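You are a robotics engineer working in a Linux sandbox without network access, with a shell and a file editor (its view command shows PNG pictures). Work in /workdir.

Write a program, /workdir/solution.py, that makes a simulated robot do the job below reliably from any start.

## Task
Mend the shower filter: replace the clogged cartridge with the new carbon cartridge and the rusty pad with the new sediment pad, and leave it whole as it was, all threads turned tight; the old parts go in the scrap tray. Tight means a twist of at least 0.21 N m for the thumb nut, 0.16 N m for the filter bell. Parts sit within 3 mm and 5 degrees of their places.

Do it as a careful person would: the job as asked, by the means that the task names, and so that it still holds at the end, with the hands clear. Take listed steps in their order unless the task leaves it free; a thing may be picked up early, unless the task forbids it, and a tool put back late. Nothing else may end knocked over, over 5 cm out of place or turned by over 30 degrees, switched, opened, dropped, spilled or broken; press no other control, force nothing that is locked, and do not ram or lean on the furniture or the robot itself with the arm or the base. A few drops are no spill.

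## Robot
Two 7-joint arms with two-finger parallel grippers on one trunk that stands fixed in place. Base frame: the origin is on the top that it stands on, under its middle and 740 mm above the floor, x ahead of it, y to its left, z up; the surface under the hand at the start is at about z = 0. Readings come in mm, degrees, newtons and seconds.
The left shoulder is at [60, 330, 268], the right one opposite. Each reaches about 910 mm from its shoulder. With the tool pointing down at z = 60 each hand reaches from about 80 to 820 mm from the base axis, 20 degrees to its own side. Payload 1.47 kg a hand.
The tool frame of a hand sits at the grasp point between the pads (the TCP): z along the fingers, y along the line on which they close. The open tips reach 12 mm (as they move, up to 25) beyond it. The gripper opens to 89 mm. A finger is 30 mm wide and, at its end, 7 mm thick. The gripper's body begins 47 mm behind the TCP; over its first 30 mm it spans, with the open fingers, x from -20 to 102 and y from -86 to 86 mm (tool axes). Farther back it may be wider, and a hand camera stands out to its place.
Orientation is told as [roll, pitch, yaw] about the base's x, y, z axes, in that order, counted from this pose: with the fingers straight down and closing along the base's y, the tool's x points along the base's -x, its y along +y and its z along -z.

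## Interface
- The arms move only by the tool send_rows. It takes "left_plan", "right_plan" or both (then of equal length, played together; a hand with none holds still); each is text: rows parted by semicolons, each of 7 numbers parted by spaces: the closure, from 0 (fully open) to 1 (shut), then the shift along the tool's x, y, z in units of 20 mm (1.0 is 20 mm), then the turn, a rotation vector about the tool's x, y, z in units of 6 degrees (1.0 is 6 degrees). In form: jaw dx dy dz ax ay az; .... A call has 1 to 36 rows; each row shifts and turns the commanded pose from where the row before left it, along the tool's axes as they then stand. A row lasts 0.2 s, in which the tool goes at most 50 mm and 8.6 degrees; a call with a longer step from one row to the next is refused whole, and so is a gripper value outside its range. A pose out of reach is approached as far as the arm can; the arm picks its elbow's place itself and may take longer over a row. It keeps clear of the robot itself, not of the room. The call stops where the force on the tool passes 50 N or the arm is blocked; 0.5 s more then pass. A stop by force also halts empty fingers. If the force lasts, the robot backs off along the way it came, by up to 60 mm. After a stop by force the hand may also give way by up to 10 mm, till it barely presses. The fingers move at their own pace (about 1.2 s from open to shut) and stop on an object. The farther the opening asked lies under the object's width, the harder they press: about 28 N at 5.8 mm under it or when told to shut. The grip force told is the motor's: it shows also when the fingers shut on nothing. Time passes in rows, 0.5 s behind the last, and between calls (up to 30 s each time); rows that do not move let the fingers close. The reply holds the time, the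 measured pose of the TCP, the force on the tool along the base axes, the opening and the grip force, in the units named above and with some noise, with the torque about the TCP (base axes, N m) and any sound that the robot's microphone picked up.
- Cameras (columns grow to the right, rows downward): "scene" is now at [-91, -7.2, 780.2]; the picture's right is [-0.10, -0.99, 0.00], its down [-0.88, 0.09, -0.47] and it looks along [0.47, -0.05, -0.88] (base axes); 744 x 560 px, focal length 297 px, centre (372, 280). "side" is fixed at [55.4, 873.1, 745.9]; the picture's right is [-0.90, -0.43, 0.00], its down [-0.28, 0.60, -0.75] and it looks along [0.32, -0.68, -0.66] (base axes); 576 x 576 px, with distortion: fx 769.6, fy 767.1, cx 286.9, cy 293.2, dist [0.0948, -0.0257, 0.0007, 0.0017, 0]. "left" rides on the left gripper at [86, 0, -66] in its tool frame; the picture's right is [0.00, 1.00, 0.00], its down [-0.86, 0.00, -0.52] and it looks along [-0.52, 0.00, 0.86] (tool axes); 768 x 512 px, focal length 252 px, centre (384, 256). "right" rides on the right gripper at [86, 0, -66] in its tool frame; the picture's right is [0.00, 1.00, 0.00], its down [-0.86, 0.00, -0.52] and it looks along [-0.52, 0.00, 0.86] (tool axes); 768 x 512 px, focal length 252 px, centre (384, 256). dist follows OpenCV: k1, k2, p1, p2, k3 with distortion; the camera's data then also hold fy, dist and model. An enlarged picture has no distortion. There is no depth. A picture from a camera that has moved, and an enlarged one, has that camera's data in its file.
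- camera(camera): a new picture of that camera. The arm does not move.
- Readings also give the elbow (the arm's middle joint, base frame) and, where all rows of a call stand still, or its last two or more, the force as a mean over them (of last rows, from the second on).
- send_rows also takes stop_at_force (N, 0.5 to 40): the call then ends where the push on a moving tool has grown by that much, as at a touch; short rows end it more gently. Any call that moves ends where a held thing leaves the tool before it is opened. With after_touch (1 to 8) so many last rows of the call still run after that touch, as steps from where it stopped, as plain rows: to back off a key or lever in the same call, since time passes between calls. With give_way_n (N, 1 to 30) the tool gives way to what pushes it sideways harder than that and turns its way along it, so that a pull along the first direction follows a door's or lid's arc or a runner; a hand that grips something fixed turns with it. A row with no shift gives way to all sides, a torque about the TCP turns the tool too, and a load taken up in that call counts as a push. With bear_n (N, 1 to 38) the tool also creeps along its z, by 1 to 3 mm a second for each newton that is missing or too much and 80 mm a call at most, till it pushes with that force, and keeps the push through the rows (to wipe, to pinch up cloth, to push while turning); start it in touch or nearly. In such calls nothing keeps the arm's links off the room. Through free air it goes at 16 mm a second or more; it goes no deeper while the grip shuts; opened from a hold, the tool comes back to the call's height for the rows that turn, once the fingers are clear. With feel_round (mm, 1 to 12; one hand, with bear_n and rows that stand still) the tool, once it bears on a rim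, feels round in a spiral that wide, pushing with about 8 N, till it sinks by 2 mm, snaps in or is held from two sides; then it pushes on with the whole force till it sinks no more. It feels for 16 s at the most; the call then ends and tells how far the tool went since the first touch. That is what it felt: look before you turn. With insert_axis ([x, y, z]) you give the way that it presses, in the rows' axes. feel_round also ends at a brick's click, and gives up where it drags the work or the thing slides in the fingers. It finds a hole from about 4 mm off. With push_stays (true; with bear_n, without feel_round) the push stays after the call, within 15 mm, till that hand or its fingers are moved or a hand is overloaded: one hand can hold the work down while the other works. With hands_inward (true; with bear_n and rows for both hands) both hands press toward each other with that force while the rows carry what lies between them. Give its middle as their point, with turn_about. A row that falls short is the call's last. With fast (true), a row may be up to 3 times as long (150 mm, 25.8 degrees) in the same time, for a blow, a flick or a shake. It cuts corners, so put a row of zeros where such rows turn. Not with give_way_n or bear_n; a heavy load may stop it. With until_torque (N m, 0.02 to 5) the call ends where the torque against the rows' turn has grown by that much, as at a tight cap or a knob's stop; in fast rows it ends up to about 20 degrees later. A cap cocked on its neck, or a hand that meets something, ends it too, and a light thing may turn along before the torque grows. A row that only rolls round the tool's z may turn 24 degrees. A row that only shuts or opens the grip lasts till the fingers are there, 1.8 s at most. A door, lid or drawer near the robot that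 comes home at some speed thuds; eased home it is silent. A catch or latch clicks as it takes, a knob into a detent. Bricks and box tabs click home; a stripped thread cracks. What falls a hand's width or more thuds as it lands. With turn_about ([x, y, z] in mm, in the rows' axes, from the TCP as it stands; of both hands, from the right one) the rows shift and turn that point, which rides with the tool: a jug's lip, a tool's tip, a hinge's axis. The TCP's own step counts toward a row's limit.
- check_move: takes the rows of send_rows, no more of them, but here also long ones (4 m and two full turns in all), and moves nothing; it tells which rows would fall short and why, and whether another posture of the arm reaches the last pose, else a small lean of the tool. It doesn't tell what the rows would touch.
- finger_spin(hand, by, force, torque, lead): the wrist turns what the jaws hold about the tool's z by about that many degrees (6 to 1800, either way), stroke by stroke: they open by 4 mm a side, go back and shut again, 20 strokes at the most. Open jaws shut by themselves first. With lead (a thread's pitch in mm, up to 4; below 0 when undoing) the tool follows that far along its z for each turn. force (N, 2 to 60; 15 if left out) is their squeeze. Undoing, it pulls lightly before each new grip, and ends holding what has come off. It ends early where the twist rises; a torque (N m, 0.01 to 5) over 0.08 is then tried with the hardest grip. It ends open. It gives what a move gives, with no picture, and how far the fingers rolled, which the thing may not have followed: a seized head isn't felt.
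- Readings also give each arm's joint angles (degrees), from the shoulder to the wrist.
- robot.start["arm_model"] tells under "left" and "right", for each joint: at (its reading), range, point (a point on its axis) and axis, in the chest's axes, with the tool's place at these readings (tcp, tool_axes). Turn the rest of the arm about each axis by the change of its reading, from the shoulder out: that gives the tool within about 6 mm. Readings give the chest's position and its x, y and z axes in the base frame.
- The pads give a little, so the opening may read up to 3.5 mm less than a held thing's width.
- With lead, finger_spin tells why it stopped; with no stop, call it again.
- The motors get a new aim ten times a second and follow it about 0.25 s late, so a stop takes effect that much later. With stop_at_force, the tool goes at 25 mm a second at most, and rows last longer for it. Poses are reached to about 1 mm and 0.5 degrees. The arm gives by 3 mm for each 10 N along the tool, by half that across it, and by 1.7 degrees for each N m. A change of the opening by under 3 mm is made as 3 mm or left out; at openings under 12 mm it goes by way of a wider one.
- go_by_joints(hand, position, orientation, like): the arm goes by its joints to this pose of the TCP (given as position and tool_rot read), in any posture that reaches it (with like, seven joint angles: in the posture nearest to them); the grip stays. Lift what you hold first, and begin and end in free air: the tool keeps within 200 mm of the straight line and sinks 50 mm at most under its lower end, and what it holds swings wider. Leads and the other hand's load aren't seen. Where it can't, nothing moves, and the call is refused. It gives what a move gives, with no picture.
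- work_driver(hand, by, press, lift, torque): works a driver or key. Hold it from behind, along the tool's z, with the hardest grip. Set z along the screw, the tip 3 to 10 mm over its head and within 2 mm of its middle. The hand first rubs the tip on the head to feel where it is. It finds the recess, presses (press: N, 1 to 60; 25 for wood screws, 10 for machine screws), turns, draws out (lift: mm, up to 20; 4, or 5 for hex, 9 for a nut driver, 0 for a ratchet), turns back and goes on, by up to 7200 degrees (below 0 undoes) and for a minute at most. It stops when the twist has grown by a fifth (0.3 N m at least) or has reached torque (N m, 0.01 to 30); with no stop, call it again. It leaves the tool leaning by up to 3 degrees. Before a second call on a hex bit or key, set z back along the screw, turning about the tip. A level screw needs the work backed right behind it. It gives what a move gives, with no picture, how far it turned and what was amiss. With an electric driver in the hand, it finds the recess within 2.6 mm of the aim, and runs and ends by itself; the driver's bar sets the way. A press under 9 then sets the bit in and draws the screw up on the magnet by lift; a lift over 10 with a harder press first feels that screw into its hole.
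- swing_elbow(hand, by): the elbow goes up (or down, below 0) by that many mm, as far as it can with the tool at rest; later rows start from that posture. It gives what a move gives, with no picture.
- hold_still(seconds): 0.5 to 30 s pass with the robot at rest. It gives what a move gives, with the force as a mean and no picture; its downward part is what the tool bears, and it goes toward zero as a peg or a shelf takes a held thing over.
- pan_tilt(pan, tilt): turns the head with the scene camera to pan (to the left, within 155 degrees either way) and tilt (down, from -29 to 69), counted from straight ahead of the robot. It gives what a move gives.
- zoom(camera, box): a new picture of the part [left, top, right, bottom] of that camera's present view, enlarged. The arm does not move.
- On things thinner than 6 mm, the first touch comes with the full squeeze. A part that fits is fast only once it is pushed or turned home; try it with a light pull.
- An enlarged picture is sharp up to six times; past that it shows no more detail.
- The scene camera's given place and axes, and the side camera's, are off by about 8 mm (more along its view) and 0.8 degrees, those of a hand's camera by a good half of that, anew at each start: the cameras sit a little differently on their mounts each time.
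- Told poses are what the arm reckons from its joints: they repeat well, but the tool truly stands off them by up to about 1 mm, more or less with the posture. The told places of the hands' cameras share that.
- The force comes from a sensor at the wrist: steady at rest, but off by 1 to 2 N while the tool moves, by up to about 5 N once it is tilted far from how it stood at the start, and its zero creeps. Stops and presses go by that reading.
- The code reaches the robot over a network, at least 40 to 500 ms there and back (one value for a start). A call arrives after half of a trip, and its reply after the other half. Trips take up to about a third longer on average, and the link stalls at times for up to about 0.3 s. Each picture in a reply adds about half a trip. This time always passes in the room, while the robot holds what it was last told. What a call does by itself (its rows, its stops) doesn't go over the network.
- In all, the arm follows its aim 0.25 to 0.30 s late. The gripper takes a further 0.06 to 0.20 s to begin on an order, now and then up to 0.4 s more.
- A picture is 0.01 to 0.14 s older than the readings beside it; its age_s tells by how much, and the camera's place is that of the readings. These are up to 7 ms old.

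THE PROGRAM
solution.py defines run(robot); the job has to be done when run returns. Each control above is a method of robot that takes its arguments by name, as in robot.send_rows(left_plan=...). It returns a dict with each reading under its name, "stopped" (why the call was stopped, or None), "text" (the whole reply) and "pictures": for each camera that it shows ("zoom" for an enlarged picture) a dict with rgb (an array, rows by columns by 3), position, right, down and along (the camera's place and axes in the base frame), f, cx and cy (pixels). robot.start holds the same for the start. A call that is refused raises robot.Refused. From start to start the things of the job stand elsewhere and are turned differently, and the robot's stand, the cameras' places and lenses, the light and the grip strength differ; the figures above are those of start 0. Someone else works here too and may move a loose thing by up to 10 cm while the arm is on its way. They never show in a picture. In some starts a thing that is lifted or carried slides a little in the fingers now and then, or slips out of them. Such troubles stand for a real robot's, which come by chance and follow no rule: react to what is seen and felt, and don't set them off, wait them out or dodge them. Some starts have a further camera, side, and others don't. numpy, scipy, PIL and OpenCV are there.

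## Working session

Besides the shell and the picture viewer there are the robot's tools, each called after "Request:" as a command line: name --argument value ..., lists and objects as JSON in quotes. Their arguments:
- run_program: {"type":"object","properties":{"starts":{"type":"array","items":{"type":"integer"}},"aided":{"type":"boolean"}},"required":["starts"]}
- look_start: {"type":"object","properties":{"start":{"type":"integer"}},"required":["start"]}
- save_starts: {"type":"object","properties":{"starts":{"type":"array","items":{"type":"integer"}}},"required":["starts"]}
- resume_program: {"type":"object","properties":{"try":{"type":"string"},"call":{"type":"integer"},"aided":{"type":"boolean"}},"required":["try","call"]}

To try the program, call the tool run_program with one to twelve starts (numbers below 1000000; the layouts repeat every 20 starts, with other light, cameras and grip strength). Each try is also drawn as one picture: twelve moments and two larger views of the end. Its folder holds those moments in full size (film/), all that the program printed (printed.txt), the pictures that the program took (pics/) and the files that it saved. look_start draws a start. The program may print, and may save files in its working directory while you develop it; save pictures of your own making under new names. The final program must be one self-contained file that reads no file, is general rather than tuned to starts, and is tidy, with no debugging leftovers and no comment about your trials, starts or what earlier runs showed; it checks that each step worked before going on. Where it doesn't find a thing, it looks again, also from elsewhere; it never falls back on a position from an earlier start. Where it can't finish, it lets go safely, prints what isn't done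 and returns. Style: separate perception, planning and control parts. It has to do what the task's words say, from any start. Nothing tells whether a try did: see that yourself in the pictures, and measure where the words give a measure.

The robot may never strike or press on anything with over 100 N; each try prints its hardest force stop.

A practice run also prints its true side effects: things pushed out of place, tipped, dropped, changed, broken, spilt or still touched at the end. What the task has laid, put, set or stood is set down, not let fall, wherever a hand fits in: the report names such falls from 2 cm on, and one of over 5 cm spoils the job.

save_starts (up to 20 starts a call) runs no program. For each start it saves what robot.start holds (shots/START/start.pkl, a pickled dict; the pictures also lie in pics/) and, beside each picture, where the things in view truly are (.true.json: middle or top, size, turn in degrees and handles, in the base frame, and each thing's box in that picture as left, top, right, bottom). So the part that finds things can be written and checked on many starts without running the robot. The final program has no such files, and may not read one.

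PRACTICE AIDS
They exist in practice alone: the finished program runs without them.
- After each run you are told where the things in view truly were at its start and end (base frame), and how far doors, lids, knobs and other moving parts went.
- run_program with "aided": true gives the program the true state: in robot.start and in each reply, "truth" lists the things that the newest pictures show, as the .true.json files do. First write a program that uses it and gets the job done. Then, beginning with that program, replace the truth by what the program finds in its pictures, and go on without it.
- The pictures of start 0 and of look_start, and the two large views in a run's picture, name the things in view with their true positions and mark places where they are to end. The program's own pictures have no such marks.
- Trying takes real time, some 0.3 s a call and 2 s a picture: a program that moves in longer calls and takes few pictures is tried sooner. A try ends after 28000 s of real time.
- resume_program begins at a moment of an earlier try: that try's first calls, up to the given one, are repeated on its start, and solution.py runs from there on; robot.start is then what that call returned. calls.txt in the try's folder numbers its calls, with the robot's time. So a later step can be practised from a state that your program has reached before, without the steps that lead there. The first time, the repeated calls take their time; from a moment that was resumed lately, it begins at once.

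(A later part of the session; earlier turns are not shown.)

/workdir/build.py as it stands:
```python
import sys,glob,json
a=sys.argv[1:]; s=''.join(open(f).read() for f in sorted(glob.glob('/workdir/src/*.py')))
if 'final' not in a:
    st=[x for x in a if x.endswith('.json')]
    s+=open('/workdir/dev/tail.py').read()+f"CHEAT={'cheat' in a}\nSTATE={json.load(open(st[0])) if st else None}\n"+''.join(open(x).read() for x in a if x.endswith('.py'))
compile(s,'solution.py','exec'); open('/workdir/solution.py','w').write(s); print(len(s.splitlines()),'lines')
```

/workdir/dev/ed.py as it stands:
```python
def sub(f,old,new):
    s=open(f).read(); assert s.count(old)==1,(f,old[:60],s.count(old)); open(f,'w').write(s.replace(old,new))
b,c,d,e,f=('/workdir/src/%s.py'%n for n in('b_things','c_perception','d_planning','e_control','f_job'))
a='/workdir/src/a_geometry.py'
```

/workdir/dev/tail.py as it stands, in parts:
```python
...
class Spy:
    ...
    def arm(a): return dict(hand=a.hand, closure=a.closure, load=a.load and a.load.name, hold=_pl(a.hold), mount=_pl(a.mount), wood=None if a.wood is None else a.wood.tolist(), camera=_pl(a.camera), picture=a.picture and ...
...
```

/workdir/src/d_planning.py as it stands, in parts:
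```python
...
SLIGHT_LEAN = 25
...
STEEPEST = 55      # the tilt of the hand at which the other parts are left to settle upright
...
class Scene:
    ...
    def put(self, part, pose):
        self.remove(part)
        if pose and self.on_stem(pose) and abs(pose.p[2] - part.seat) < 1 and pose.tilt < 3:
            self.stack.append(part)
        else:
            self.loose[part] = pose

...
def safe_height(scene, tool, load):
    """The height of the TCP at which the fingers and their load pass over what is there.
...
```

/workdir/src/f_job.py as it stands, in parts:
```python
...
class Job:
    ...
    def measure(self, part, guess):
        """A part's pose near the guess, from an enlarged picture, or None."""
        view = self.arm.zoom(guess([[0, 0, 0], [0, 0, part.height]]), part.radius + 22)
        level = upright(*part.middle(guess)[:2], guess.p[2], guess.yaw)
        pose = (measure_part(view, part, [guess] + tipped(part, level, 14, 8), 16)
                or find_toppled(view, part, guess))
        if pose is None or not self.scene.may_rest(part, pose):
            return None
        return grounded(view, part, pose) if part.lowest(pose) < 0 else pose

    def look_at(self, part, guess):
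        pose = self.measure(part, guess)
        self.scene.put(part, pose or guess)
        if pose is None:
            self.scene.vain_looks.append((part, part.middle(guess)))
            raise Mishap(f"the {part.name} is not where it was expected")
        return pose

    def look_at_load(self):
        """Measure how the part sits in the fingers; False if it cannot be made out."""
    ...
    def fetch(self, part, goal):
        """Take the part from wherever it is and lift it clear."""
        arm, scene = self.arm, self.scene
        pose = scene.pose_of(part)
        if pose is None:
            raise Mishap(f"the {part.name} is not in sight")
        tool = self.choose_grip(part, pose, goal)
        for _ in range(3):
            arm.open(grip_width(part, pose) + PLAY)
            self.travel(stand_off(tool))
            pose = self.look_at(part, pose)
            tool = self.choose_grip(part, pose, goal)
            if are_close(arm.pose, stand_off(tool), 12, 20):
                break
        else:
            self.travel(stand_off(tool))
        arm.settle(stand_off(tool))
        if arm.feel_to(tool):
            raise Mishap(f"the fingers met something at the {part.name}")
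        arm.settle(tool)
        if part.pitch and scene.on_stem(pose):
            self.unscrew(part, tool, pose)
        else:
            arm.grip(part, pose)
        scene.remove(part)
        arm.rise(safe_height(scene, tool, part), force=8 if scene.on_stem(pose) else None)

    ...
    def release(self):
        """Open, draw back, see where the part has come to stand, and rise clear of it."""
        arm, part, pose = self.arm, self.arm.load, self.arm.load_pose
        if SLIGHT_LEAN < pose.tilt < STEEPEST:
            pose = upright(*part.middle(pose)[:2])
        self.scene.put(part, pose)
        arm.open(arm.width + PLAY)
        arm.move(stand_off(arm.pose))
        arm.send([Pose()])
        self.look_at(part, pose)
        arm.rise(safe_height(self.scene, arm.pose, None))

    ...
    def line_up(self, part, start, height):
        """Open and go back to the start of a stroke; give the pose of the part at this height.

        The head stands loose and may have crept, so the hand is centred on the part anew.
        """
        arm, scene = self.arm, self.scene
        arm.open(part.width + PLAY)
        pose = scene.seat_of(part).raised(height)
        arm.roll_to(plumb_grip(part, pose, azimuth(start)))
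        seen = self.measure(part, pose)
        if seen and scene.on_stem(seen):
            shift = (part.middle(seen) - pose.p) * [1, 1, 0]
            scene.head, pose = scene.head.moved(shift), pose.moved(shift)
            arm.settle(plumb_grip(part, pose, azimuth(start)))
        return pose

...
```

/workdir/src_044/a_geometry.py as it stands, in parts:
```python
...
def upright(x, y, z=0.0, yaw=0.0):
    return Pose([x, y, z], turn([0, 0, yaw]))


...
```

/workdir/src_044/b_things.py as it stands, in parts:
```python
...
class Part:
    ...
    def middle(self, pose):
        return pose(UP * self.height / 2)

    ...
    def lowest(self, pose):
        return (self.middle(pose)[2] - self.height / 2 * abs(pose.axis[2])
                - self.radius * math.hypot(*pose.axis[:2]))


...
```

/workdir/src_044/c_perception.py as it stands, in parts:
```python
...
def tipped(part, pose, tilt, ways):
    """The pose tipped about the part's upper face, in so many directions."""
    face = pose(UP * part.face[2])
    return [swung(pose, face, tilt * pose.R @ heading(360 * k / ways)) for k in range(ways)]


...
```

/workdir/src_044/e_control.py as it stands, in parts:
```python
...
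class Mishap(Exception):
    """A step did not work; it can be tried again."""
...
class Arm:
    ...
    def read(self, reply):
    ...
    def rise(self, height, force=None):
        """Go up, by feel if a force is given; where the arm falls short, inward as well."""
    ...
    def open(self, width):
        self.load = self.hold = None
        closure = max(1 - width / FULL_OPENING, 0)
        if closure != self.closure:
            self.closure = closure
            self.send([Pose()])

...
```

Request:
resume_program --try "045_start227" --call 348 --aided true

```text
start 227: the program ran to its end; ended at 748 s after 109 calls; force stops 0; side effects: none; picture: runs/052_start227/film.png
truly, at the start (base frame, mm): filter head middle [107.0, -114.0, 64.0], turned -107.0 degrees; new carbon cartridge middle [136.0, 194.0, 26.0], turned 69.0 degrees; mineral ring middle [107.0, -114.0, 96.0], turned -107.0 degrees; new sediment pad middle [154.0, 110.0, 14.0], turned -123.0 degrees; thumb nut middle [107.0, -114.0, 123.0], turned -107.0 degrees; filter bell middle [107.0, -114.0, 102.0], turned -107.0 degrees; clogged cartridge middle [107.0, -114.0, 67.0], turned -107.0 degrees; rusty pad middle [107.0, -114.0, 110.0], turned -107.0 degrees; scrap top [187.0, -307.0, 4.0], turned -95.0 degrees; iron heat dial middle [720.0, -225.0, 218.0], turned to 0.0 degrees (shut 0.0, open 270.0); iron middle [720.0, -240.0, 215.0], turned 90.0 degrees; yellow t-shirt middle [370.0, -196.0, 28.0], its own corners (two of the hem, then the upper outer ends) [[307.0, -178.0, 2.0], [336.0, -265.0, 2.0], [366.0, -292.0, 1.0], [326.0, -114.0, 1.0]], the middle of its top edge [470.0, -217.0, 2.0], 20% lying open; ironing board middle [720.0, -550.0, -301.0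], turned 90.0 degrees; creased napkin middle [718.0, -648.0, 140.0], its own corners [[874.0, -808.0, 140.0], [868.0, -505.0, 141.0], [581.0, -499.0, 141.0], [587.0, -802.0, 140.0]], 100% lying open; folded blue t-shirt middle [367.0, -525.0, 31.0], turned -89.0 degrees; shower filter leaflet middle [393.0, 263.0, 133.0], turned -82.0 degrees
truly, at the end (base frame, mm): filter head middle [107.0, -113.0, 64.0], turned -107.0 degrees; new carbon cartridge middle [136.0, 194.0, 26.0], turned 69.0 degrees; mineral ring middle [390.0, -41.0, 8.0], turned -110.0 degrees; new sediment pad middle [154.0, 110.0, 14.0], turned -123.0 degrees; thumb nut middle [220.0, -151.0, 7.0], turned 93.0 degrees; filter bell middle [240.0, 9.0, 66.0], turned -157.0 degrees; clogged cartridge middle [183.0, -348.0, 25.0], turned 53.0 degrees; rusty pad middle [188.0, -287.0, 10.0], turned -19.0 degrees; scrap top [187.0, -307.0, 4.0], turned -95.0 degrees; shower filter leaflet middle [393.0, 263.0, 133.0], turned -82.0 degrees; folded blue t-shirt middle [367.0, -525.0, 31.0], turned -89.0 degrees
truly, parts that move: iron heat dial turns from 0 (shut) to 270 (open) degrees: 0 at the start, 0 to 0 on the way, 0 at the end
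Trouble: the clogged cartridge is not where it was expected.
```

```bash
cd /workdir && d=$(ls -d runs/* | tail -1); echo $d; grep -c check $d/log.txt; sed -n '/fetch\/grip/,$p' $d/log.txt | grep -v "settle\|check\|zoom" | sed 's/ j7=[-0-9]*//; s/ freez.*tilt \([0-9.]*\) col [^ ]*/ tilt \1/' | cut -c1-170 | tail -24
```

```text
runs/052_start227
7
   PART clogged cartridge ok sup 0.91 foot [182.8,-345.2,6.3] tilt 0.0 err [-0.2,2.8,2.3] Ttilt 0 Tyaw 53.0 0.5s
   PART clogged cartridge ok sup 0.93 foot [182.8,-345.3,6.2] tilt 0.0 err [-0.2,2.7,2.2] Ttilt 0 Tyaw 53.0 0.4s
   PART clogged cartridge NONE sup 0.13 foot [-71.7,473.1,6.1] tilt 18.6 err [-249.7,816.6,1.0] Ttilt 0 Tyaw 53.0 0.3s
   TOPPLED clogged cartridge NONE sup 0.41 mid [-72.3,467.2,32.0] axis [0.73,-0.14,0.67] err [-255.3,815.2,7.0] Ttilt 0 Tyaw 53.0
   PART clogged cartridge NONE sup 0.11 foot [49.5,473.3,3.3] tilt 12.0 err [-133.3,817.0,-1.1] Ttilt 0 Tyaw 53.0 0.3s
   TOPPLED clogged cartridge NONE sup 0.12 mid [49.9,468.7,25.5] axis [-1.0,0.0,0.0] err [-133.1,816.7,0.5] Ttilt 0 Tyaw 53.0
   PART clogged cartridge NONE sup 0.10 foot [9.9,473.4,3.5] tilt 12.1 err [-172.9,817.0,-1.0] Ttilt 0 Tyaw 53.0 0.3s
   TOPPLED clogged cartridge NONE sup 0.11 mid [19.7,468.7,25.5] axis [-1.0,0.0,-0.0] err [-163.3,816.7,0.5] Ttilt 0 Tyaw 53.0
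   PART clogged cartridge NONE sup 0.37 foot [119.1,-96.3,46.1] tilt 9.5 err [-66.6,249.5,41.8] Ttilt 0 Tyaw 53.0 0.3s
   TOPPLED clogged cartridge NONE sup 0.51 mid [98.4,-129.9,32.0] axis [0.34,0.68,0.64] err [-84.6,218.1,7.0] Ttilt 0 Tyaw 53.0
   PART clogged cartridge NONE sup 0.31 foot [112.1,-113.6,119.2] tilt 13.5 err [-75.1,231.9,114.6] Ttilt 0 Tyaw 53.0 0.2s
   TOPPLED clogged cartridge NONE sup 0.47 mid [-1.8,-298.8,22.7] axis [0.92,-0.38,-0.01] err [-184.8,49.2,-2.3] Ttilt 0 Tyaw 53.0
   PART clogged cartridge NONE sup 0.24 foot [226.6,523.0,4.4] tilt 16.5 err [47.9,866.8,-0.5] Ttilt 0 Tyaw 53.0 0.5s
   TOPPLED clogged cartridge NONE sup 0.49 mid [234.1,513.9,37.3] axis [0.0,0.96,0.3] err [51.1,861.9,12.3] Ttilt 0 Tyaw 53.0
   PART clogged cartridge NONE sup 0.13 foot [47.7,-432.1,5.0] tilt 10.1 err [-136.7,-87.5,0.7] Ttilt 0 Tyaw 53.0 0.4s
   TOPPLED clogged cartridge NONE sup 0.34 mid [45.2,-451.0,24.9] axis [0.94,-0.33,-0.0] err [-137.8,-103.0,-0.1] Ttilt 0 Tyaw 53.0
   PART clogged cartridge NONE sup 0.25 foot [287.6,-468.0,6.1] tilt 14.9 err [105.3,-114.6,1.4] Ttilt 0 Tyaw 53.0 0.3s
   TOPPLED clogged cartridge NONE sup 0.43 mid [271.1,-503.5,22.7] axis [1.0,-0.09,0.0] err [88.1,-155.5,-2.3] Ttilt 0 Tyaw 53.0
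   PART clogged cartridge NONE sup 0.24 foot [288.8,-460.0,4.5] tilt 3.6 err [104.6,-112.5,0.5] Ttilt 0 Tyaw 53.0 0.3s
   TOPPLED clogged cartridge NONE sup 0.44 mid [271.9,-494.5,23.2] axis [1.0,-0.09,-0.0] err [88.9,-146.5,-1.8] Ttilt 0 Tyaw 53.0
   PART clogged cartridge NONE sup 0.21 foot [268.4,-484.0,4.7] tilt 15.5 err [85.3,-141.6,-0.0] Ttilt 0 Tyaw 53.0 0.3s
   TOPPLED clogged cartridge NONE sup 0.43 mid [270.7,-508.5,23.9] axis [1.0,-0.09,0.0] err [87.7,-160.5,-1.1] Ttilt 0 Tyaw 53.0
==== clogged cartridge -> in the scrap tray (call 109)
END t 721.8 calls 109
```

```bash
cd /workdir; d=runs/052_start227; n=$(grep -n PRINT $d/log.txt | head -1 | cut -d: -f1); sed -n "1,${n}p" $d/log.txt | grep -v "settle\|check" | tail -17 | sed 's/ j7=[-0-9]*//' | cut -c1-190; ls $d/pics | grep png | head -8 | tr '\n' ' '; cat dev/t_v.py
```

```text
19 fetch/grip t=567.8 l p=[107.4,-113.3,89.5] r=[0.0,0.1,77.8] F=[0.0,-0.2,0.9] Tz=0.01 w=48.3/25  
20 fetch/rise/feel_to t=573.2 l p=[107.0,-113.8,197.9] r=[0.0,0.2,77.8] F=[-0.2,-0.4,-0.2] Tz=0.0 w=48.3/24  
26 deliver/carry/travel/move t=576.9 l p=[107.0,-113.9,208.9] r=[0.0,0.1,77.8] F=[-0.2,-0.5,-0.1] Tz=0.0 w=48.3/24  
27 deliver/carry/travel/move t=582.8 l p=[188.5,-343.1,208.0] r=[-0.1,-21.9,-124.9] F=[-0.1,-0.7,0.2] Tz=-0.01 w=48.1/24  
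31 zoom deliver/carry/look_at_goal/zoom
   TRAY ok sup 0.86 p [188.2,-308.4,0.0] yaw 84.3 err [1.2,-1.4,0.0] Ttilt 0 Tyaw -95.0
32 zoom deliver/carry/look_at_load/zoom
   PART clogged cartridge ok sup 0.91 foot [179.7,-356.1,167.5] freez 167.5 freetilt 0.2 tilt 22.0 col [0.08,-0.15,-0.68] err [-0.8,0.4,-0.1] Ttilt 22 Tyaw 54.0 0.5s
33 deliver/set_down/lower/feel_to t=596.0 l p=[187.8,-343.4,59.8] r=[0.0,-21.8,-125.0] F=[-0.3,-0.5,0.2] Tz=0.0 w=48.1/23  
34 deliver/set_down/lower/feel_to t=598.5 l p=[188.9,-344.0,54.4] r=[0.0,-21.8,-125.0] F=[-0.2,-0.5,1.5] Tz=0.0 w=48.1/22 STOP stopped in row 7 (left hand): the force on the tool changed by 
35 deliver/release/open t=600.1 l p=[188.8,-344.0,54.3] r=[0.0,-21.8,-125.0] F=[-0.3,-0.6,0.8] Tz=0.0 w=67.2/0  
36 deliver/release/move t=602.1 l p=[188.7,-343.2,98.1] r=[0.0,-21.8,-125.0] F=[-0.2,-0.9,0.6] Tz=-0.01 w=67.2/0  
37 deliver/release t=604.1 l p=[188.7,-343.3,99.4] r=[0.0,-21.8,-125.0] F=[-0.3,-0.7,0.5] Tz=-0.01 w=67.2/0  
38 zoom deliver/release/look_at/measure/zoom
   PART clogged cartridge NONE sup 0.54 foot [183.1,-347.6,9.5] freez 9.5 freetilt 11.5 tilt 11.5 col [0.06,-0.15,-0.44] err [3.3,3.0,5.0] Ttilt 0 Tyaw 53.0 0.4s
   TOPPLED clogged cartridge NONE sup 0.58 mid [189.9,-338.1,32.5] axis [0.28,0.39,0.88] err [6.9,9.9,7.5] Ttilt 0 Tyaw 53.0
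PRINT Trouble: the clogged cartridge is not where it was expected.
406_zoom.png 427_zoom.png 428_zoom.png 435_zoom.png 444_left.png 445_zoom.png 446_zoom.png 447_zoom.png exec(open('/workdir/dev/P.py').read())
d=sys.argv[1]; ns=[int(x) for x in sys.argv[2:]]
ims=[pic(e['file'])['rgb'][...,:3].astype(np.uint8) for e in run_pics(d) if e['n'] in ns]; sheet(ims,2)
```

```bash
cd /workdir && cat > /tmp/e9.py <<'EOF'
exec(open('/workdir/dev/ed.py').read())
sub(f,"""        if SLIGHT_LEAN < pose.tilt < STEEPEST:
            pose = upright(*part.middle(pose)[:2])
""","""        if 8 < pose.tilt < STEEPEST:
            pose = upright(*part.middle(pose)[:2], part.lowest(pose))
""")
sub(f,"""        self.look_at(part, pose)
        arm.rise(safe_height(self.scene, arm.pose, None))""","""        seen = self.measure(part, pose)
        if seen is None:
            raise Mishap(f"the {part.name} is not seen where it was left")
        self.scene.put(part, seen)
        arm.rise(safe_height(self.scene, arm.pose, None))""")
sub(f,"[guess] + tipped(part, level, 14, 8), 16)","[guess, level] + tipped(part, level, 14, 8), 16)")
sub(f,"""    def look_at(self, part, guess):
        pose = self.measure(part, guess)
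        self.scene.put(part, pose or guess)
        if pose is None:
            self.scene.vain_looks.append((part, part.middle(guess)))
            raise Mishap(f"the {part.name} is not where it was expected")
        return pose
""","""    def look_at(self, part, guess):
        \"\"\"The pose of a part that is about to be taken.\"\"\"
        pose = self.measure(part, guess)
        if pose is None:
            self.scene.vain_looks.append((part, part.middle(guess)))
            raise Mishap(f"the {part.name} is not where it was expected")
        self.scene.put(part, pose)
        return pose
""")
EOF
python /tmp/e9.py; cat dev/t_all.py | head -30
```

```text
# replay every logged measure_part call that has truth; list wrong ones
exec(open('/workdir/dev/P.py').read())
from multiprocessing import Pool
def one(a):
    d,e,c=a; part=PARTS[c['part']]; T=e['truth'].get(part.name)
    if not T or 'search' in e['tag'] or os.environ.get('P','') not in part.name: return None
    v=V(e); g=PL(c['guess']); axis=np.array(c['axis'])
    if np.linalg.norm(part.middle(g)-T['centre'])>20: return None
    if 'look_at_load' in e['tag']:
        R=Rotation.from_euler('xyz',e['r'],degrees=True).as_matrix()@TOOL_DOWN; p=measure_part(v,part,slipped(part,g,R[:,1]),12,axis,3)
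    else: p=measure_part(v,part,[g]+tipped(part,upright(*part.middle(g)[:2],g.p[2],g.yaw),14,8),16)
    if T['tilt']>80: return None
    err=None if p is None else part.middle(p)-T['centre']
    return f"{d[-12:]} {e['n']} {e['tag'][-22:]} {part.name} {None if p is None else (r1(err),round(p.tilt,1))} T{T['tilt']}" if p is None or math.hypot(*err[:2])>2.2 or abs(err[2])>2 or abs(p.tilt-min(T['tilt'],180-T['tilt']))>2.5 else ''
L=[x for pat in sys.argv[1:] for x in calls(pat,'part')]
cv2.setNumThreads(1)
with Pool(2) as P_: R=[r for r in P_.map(one,L,chunksize=4) if r is not None]
print(len(R)); print('\n'.join(r for r in R if r))
```

```bash
cd /workdir && python build.py final && wc -l solution.py && awk 'length>100' solution.py | head && python -m pyflakes solution.py 2>&1 | head; cp -r src src_053; python -c "import ast;ast.parse(open('solution.py').read())"; ls
```

```text
1881 lines
1881 solution.py
python3.13: No module named pyflakes
build.py
dev
log.txt
pics
runs
shots
solution.py
src
src_018
src_024
src_026
src_031
src_037
src_044
src_053
start0
tools_show.py
v
```

```bash
cd /workdir && cat src/f_job.py
```

```text
# =============================================================================
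# The job
# =============================================================================


class Job:
    """One arm works while the other is parked; they swap where reach calls for it."""

    TRIES = 7

    def __init__(self, robot):
        self.arm, self.idle = Arm(robot, "left"), Arm(robot, "right")
        self.scene = Scene()
        self.tightened = set()
        self.to_do = list(STEPS)

    def run(self):
        try:
            self.persist(self.begin)
            while self.to_do:
                self.persist(lambda: self.bring(*self.to_do[0]))
                self.to_do.pop(0)
            self.survey()
            self.to_do = [step for step in dict(STEPS).items() if not self.is_done(*step)]
        except Exception as trouble:    # whatever went wrong, the hand has to end clear
            print(f"Giving up: {trouble}.")
        self.let_go()
        for part, goal in self.to_do:
            print(f"Not done: the {part.name} is to go {goal}.")
        if not self.to_do:
            print("The filter is mended and the old parts are in the scrap tray.")

    def persist(self, step):
        """Do a step; after a mishap get clear, look round and do it again."""
        mishap = None
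        for _ in range(self.TRIES):
            try:
                if mishap:
                    self.recover(mishap)
                return step()
            except Mishap as another:
                mishap = another
                print(f"Trouble: {mishap}.")
        raise mishap

    def is_done(self, part, goal):
        if goal == ON_FILTER:
            return part in self.scene.stack and (not part.pitch or part in self.tightened)
        pose = self.scene.loose.get(part)
        if pose is None or self.scene.on_stem(pose):
            return False
        return goal == ASIDE or self.scene.in_tray(part, pose)

    def bring(self, part, goal):
        """Take the part to its goal, by way of a new grip where it needs one."""
        for _ in range(4):
            if not self.is_done(part, goal):
                if not self.arm.load:
                    self.fetch(part, goal)
                self.deliver(goal)
        if not self.is_done(part, goal):
            raise Mishap(f"the {part.name} did not end {goal}")

    # ---- arms

    def begin(self):
        for arm in (self.arm, self.idle):
            arm.rise(420)
        try:
            self.idle.go_by_joints(Arm.PARKED)
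        except Mishap:
            self.arm.go_by_joints(Arm.PARKED)
            self.idle.go_by_joints(Arm.PARKED)
        self.arm.go_by_joints(Arm.READY)
        self.survey()

    def swap_arms(self):
        if self.arm.load:
            self.deliver(ASIDE)
        self.arm.rise(400)
        self.arm.go_by_joints(Arm.READY)
        self.arm.go_by_joints(Arm.PARKED)
        self.arm, self.idle = self.idle, self.arm
        self.arm.go_by_joints(Arm.READY)

    def get_clear(self):
        """Let go of what is lost or sits on a thread, and lift the hand."""
        arm, scene, part = self.arm, self.scene, self.arm.load
        if part and not arm.is_holding():
            scene.put(part, None)
            scene.last_slip = arm.load_pose
            arm.open(FULL_OPENING / 2)
        elif part and part.pitch and scene.on_stem(arm.load_pose):
            if arm.load_pose.p[2] < part.seat + part.thread + 1.5:
                scene.put(part, arm.load_pose)
                arm.open(part.width + PLAY)
        arm.rise(safe_height(scene, arm.pose, arm.load), force=12)

    def recover(self, mishap):
        self.get_clear()
        if isinstance(mishap, OutOfReach):
            self.swap_arms()
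        if self.scene.head:
            self.survey()

    def let_go(self):
        """Leave the hand empty and clear of everything."""
        arm = self.arm
        with contextlib.suppress(Mishap):
            self.get_clear()
            if arm.load:
                self.deliver(ASIDE)
        with contextlib.suppress(Mishap):
            if arm.load:
                arm.feel_to(arm.pose.at_height(0))
                arm.open(arm.opening + PLAY)
        with contextlib.suppress(Mishap):
            arm.rise(350)

    def way_to(self, end):
        return way_over(self.scene, self.arm.hand, self.arm.pose, end, self.arm.load)

    def gets_to(self, tool):
        return self.arm.can_follow(self.way_to(stand_off(tool)) + [stand_off(tool), tool])

    def choose_placing(self, part, now, hold, stop):
        """The best tool pose that the arm gets to for leaving the part, or None."""
        tools = placings(self.scene, self.arm.hand, now, part, hold, stop)
        return next(filter(self.gets_to, tools[:40]), None)

    def choose_grip(self, part, pose, goal):
        """The best grip that the arm gets to, and with which it gets to the part's next stop.

        Off the stem it is enough to get aside, from where there are more grips and another arm.
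        """
        useless = []
        if goal == IN_TRAY and self.scene.on_stem(pose):
            goal = ASIDE
        for tool in grips(self.scene, self.arm.hand, self.arm.pose, part, pose)[:80]:
            hold = hold_of(part, tool, pose)
            if all(angle(hold.axis, other.axis) > 3 for other in useless) and self.gets_to(tool):
                if self.choose_placing(part, tool, hold, next_stop(part, hold, goal)):
                    return tool
                useless.append(hold)
        raise OutOfReach(f"the {self.arm.hand} arm cannot bring the {part.name} {goal}")

    def travel(self, end):
        arm = self.arm
        for corner in self.way_to(end):
            arm.move(corner)
        if arm.pose.p[2] > end.p[2] + 3 and arm.feel_to(end, stride=20, force=5):
            raise Mishap("something is in the hand's way")
        arm.settle(end)

    def visit(self, poses):
        """Go to each of these poses that the arm gets to."""
        for pose in poses:
            if self.arm.can_follow(self.way_to(pose)):
                self.travel(pose)
                yield pose

    # ---- looking

    def survey(self):
        """Find all things anew, from further viewpoints while one is missing."""
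        arm, scene = self.arm, self.scene
        if not arm.load:
            arm.open(FULL_OPENING)
        if arm.mount is None:
            self.calibrate()
        searches = [self.search_head, self.search_tray]
        searches += [functools.partial(self.search_part, part) for part in scene.loose]
        views = []
        for _ in self.visit(viewpoints(arm.hand)):
            views.append(arm.look())
            searches = [search for search in searches if not search(views[-1])]
            if not searches:
                break
        if searches and scene.bare is None:
            raise Mishap("the tray or a new part is not in sight")
        if not searches and not arm.load:
            self.map_room(views[0])

    def map_room(self, view):
        """Note where there is room to work and to leave things."""
        scene = self.scene
        known = [scene.board] if scene.board else list(filter(None, scene.loose.values()))
        scene.board = find_board(view, np.mean([pose.p for pose in known or [scene.head]], 0))
        scene.leaflet = find_leaflet(view) or scene.leaflet
        scene.bare, scene.clutter = map_table(view, scene.in_view())

    def calibrate(self):
        """Measure how the camera sits on the hand, by looking at the filter from all round."""
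        arm, scene = self.arm, self.scene
        if not any(self.search_head(arm.look()) for _ in self.visit(viewpoints(arm.hand))):
            raise Mishap("the filter is not in sight")
        ends = scene.head([[0, 0, 0], [0, 0, scene.clear_level() - 20]])
        views = [arm.zoom(ends, 75) for _ in self.visit(calibration_poses(arm.hand, scene.head))]
        if len(views) < 4:
            raise OutOfReach(f"the {arm.hand} arm cannot get round the filter")
        arm.mount = calibrate(views, filter_shape(scene.stack), scene.head)
        if arm.mount is None:
            raise Mishap("the pictures of the filter do not agree")

    def search_head(self, view):
        scene = self.scene
        guesses = [(scene.head, 21)] if scene.head else []
        if BELL in scene.stack:
            guesses += [(pose.at_height(0), 21) for pose in sightings(view, BELL, BELL.seat)]
        guesses += [(scene.head, 111)] if scene.head else []
        for guess, span in guesses:
            head = find_head(self.arm.zoom(guess.p, span + 85), guess.p, span)
            if head:
                scene.head = head
                return True
        return False

    def search_tray(self, view):
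        tray = find_tray(view)
        self.scene.tray = tray or self.scene.tray
        return bool(tray)

    def search_part(self, part, view):
        """True once the part is found beyond doubt; else the least doubtful find is kept."""
        scene, finds = self.scene, []
        for guess in whereabouts(view, scene, part):
            pose = view.shows(guess.p) and self.measure(part, guess)
            if pose and not scene.doubt(part, pose):
                scene.put(part, pose)
                return True
            finds += [pose] if pose else []
        if finds:
            scene.put(part, min(finds, key=functools.partial(scene.doubt, part)))
        return False

    def measure(self, part, guess):
        """A part's pose near the guess, from an enlarged picture, or None."""
        view = self.arm.zoom(guess([[0, 0, 0], [0, 0, part.height]]), part.radius + 22)
        level = upright(*part.middle(guess)[:2], guess.p[2], guess.yaw)
        pose = (measure_part(view, part, [guess, level] + tipped(part, level, 14, 8), 16)
                or find_toppled(view, part, guess))
        if pose is None or not self.scene.may_rest(part, pose):
            return None
        return grounded(view, part, pose) if part.lowest(pose) < 0 else pose

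    def look_at(self, part, guess):
        """The pose of a part that is about to be taken."""
        pose = self.measure(part, guess)
        if pose is None:
            self.scene.vain_looks.append((part, part.middle(guess)))
            raise Mishap(f"the {part.name} is not where it was expected")
        self.scene.put(part, pose)
        return pose

    def look_at_load(self):
        """Measure how the part sits in the fingers; False if it cannot be made out."""
        arm, part, guess = self.arm, self.arm.load, self.arm.load_pose
        view = arm.zoom(guess([[0, 0, -8], [0, 0, part.height]]), part.radius + 12)
        guesses = slipped(part, guess, arm.pose.R[:, 1])
        pose = measure_part(view, part, guesses, 12, guess.axis, least_tilt=3)
        if pose:
            arm.hold = arm.pose.inverse() @ pose
        return bool(pose)

    def look_at_goal(self, goal):
        """Measure the filter or the tray anew; True if it is much where it was thought."""
        arm, scene = self.arm, self.scene
        if goal == ASIDE:
            return True
        if goal == IN_TRAY:
            old, new = scene.tray, measure_tray(arm.zoom(scene.tray.p, 120), scene.tray)
            scene.tray = new or old
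        else:
            view = arm.zoom(scene.head([[0, 0, 0], [0, 0, STEM_TOP]]), 60)
            old, new = scene.head, measure_head(view, scene.stack, scene.head)
            scene.head = new or old
        if new is None:
            raise Mishap(f"the place {goal} is not where it was")
        return flat_distance(old.p, new.p) < 10

    # ---- taking and leaving

    def fetch(self, part, goal):
        """Take the part from wherever it is and lift it clear."""
        arm, scene = self.arm, self.scene
        pose = scene.pose_of(part)
        if pose is None:
            raise Mishap(f"the {part.name} is not in sight")
        tool = self.choose_grip(part, pose, goal)
        for _ in range(3):
            arm.open(grip_width(part, pose) + PLAY)
            self.travel(stand_off(tool))
            pose = self.look_at(part, pose)
            tool = self.choose_grip(part, pose, goal)
            if are_close(arm.pose, stand_off(tool), 12, 20):
                break
        else:
            self.travel(stand_off(tool))
        arm.settle(stand_off(tool))
        if arm.feel_to(tool):
            raise Mishap(f"the fingers met something at the {part.name}")
        arm.settle(tool)
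        if part.pitch and scene.on_stem(pose):
            self.unscrew(part, tool, pose)
        else:
            arm.grip(part, pose)
        scene.remove(part)
        arm.rise(safe_height(scene, tool, part), force=8 if scene.on_stem(pose) else None)

    def deliver(self, goal):
        """Leave the load at its goal, or aside if it sits badly in the fingers."""
        stop, place = self.carry(goal)
        if stop == ON_FILTER:
            self.fit()
        else:
            self.set_down(place)
        self.release()

    def carry(self, goal):
        """Bring the load over its next stop; give that stop and the load's place there."""
        arm, scene, part = self.arm, self.scene, self.arm.load
        for _ in range(5):
            hold = arm.hold
            stop = next_stop(part, hold, goal)
            tool = self.choose_placing(part, arm.pose, hold, stop)
            if tool is None:
                raise OutOfReach(f"the {arm.hand} arm cannot reach a place {stop}")
            self.travel(hover(scene, tool, part, stop))
            if not self.look_at_goal(stop):
                continue
            if not self.look_at_load() and stop == ON_FILTER:
                goal = ASIDE
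            if next_stop(part, arm.hold, goal) == stop and are_close(hold, arm.hold, 25, 6):
                return stop, tool @ hold
        raise Mishap(f"the {part.name} or its place keeps shifting")

    def lower(self, place, slack):
        """Let the load down till it touches; True if it got within the slack of the place.

        An early touch may come of its having slid in the fingers, so that is looked into.
        """
        arm = self.arm
        tool = placing_at(place, arm.pose, arm.hold)
        if not arm.feel_to(tool.raised(6)):
            arm.feel_to(tool.raised(-6), stride=1.5, force=3)
        if arm.load_pose.p[2] > place.p[2] + slack and not self.look_at_load():
            slack += arm.load.height - arm.load.tips
        return arm.load_pose.p[2] <= place.p[2] + slack

    def set_down(self, place):
        arm = self.arm
        arm.move(placing_at(place, arm.pose, arm.hold).at_height(arm.pose.p[2]))
        if not self.lower(place, slack=6):
            self.scene.shun(place.p)
            raise Mishap(f"something is under the {arm.load.name}")

    def fit(self):
        """Slide the load onto the stem, and screw it on if it has a thread."""
        arm, part = self.arm, self.arm.load
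        place = Pose(self.scene.head(UP * STEM_TOP)).at_height(part.seat + part.thread)
        tool = placing_at(place, arm.pose, arm.hold)
        arm.rise(safe_height(self.scene, tool, part))
        arm.move(tool.at_height(arm.pose.p[2]))
        if part.pitch:
            start, span = self.stroke(part, tool, +1)
            arm.roll_to(start.at_height(arm.pose.p[2]))
        foot = STEM_TOP + 8
        for retry in range(3):
            entry = placing_at(place.at_height(foot), arm.pose, arm.hold)
            arm.move(entry)
            arm.settle(entry)
            if self.lower(place, slack=3) or (retry and arm.ease_down(place.p[2] + 3)):
                break
            foot = arm.load_pose.p[2] + 5
        else:
            raise Mishap(f"the {part.name} catches on its way down")
        if part.pitch:
            self.screw_on(part, span)

    def release(self):
        """Open, draw back, see where the part has come to stand, and rise clear of it."""
        arm, part, pose = self.arm, self.arm.load, self.arm.load_pose
        if 8 < pose.tilt < STEEPEST:
            pose = upright(*part.middle(pose)[:2], part.lowest(pose))
        self.scene.put(part, pose)
        arm.open(arm.width + PLAY)
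        arm.move(stand_off(arm.pose))
        arm.send([Pose()])
        seen = self.measure(part, pose)
        if seen is None:
            raise Mishap(f"the {part.name} is not seen where it was left")
        self.scene.put(part, seen)
        arm.rise(safe_height(self.scene, arm.pose, None))

    # ---- threads

    def stroke(self, part, tool, way):
        """Where the longest roll through this pose begins, and how many degrees it has."""
        arm, limits = self.arm, {}
        for side in (-1, 1):
            tools = rolls_with_room(self.scene, arm.hand, tool, part, side)
            reached = arm.reaches(tools)
            limits[side] = 10 * max(reached - 1 - (reached < len(tools)), 0)
        if sum(limits.values()) < 110:
            raise OutOfReach(f"the {arm.hand} arm cannot turn the {part.name}")
        return rolled(tool, -way * limits[-way]), sum(limits.values())

    def line_up(self, part, start, height):
        """Open and go back to the start of a stroke; give the pose of the part at this height.

        The head stands loose and may have crept, so the hand is centred on the part anew.
        """
        arm, scene = self.arm, self.scene
        arm.open(part.width + PLAY)
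        pose = scene.seat_of(part).raised(height)
        arm.roll_to(plumb_grip(part, pose, azimuth(start)))
        seen = self.measure(part, pose)
        if seen and scene.on_stem(seen):
            shift = (part.middle(seen) - pose.p) * [1, 1, 0]
            scene.head, pose = scene.head.moved(shift), pose.moved(shift)
            arm.settle(plumb_grip(part, pose, azimuth(start)))
        return pose

    def loosen(self, part, start, height):
        """Turn the part slowly till it runs easily.

        One that has fallen onto its thread may be caught there, so it is first turned in a little.
        """
        arm = self.arm
        for turn_in in (40 if height > 2 else 0, 40):
            arm.grip(part, self.line_up(part, rolled(start, -turn_in), height))
            if turn_in:
                arm.spin(turn_in, step=4, until_torque=0.1)
            arm.press_and_roll(-turn_in / 2 - 40)
            if abs(arm.torque) < 0.25:
                return
        raise Mishap(f"the {part.name} is stuck on its thread")

    def unscrew(self, part, tool, pose):
        """Undo the part stroke by stroke, and end holding it."""
        arm, height = self.arm, pose.p[2] - part.seat
        self.tightened.discard(part)
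        if height > 2:
            arm.grip(part, pose)
            if arm.pulls_free():
                return
        start, span = self.stroke(part, tool, -1)
        self.loosen(part, start, min(height, part.thread))
        for _ in range(math.ceil(360 * part.thread / part.pitch / span) + 4):
            arm.grip(part, self.line_up(part, start, min(height, part.thread)))
            arm.spin(-span, step=20)
            height += part.pitch * span / 360
            if height > 0.65 * part.thread and arm.pulls_free():
                return
        raise Mishap(f"the {part.name} does not come off")

    def screw_on(self, part, span):
        """Catch the thread, run the part down and tighten it; end holding it."""
        arm, start = self.arm, self.arm.pose
        arm.roll(span, step=16, bear_n=4, until_torque=0.1,
                 turn_about=[*map(float, arm.hold.p[:2]), 0.0])
        if arm.pulls_free():
            raise Mishap(f"the {part.name} did not catch its thread")
        height, run = part.thread, span - 45
        for _ in range(math.ceil(360 * part.thread / part.pitch / run) + 3):
            turned = roll_of(arm.hand, start) - roll_of(arm.hand, arm.pose)
            height = max(height - part.pitch * turned / 360, 0)
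            pose = self.line_up(part, start, height)
            zero = arm.torque
            arm.grip(part, pose)
            step = 10 if height > 0.6 * part.thread else 4
            if arm.spin(run, step, until_torque=0.1):
                twist = arm.tighten(part.tight, zero)
                if twist > 1.15 * part.tight:
                    print(f"The {part.name} is turned tight with {twist:.2f} N m.")
                    self.tightened.add(part)
                    return
        raise Mishap(f"the {part.name} does not get tight")


def run(robot):
    Job(robot).run()
```

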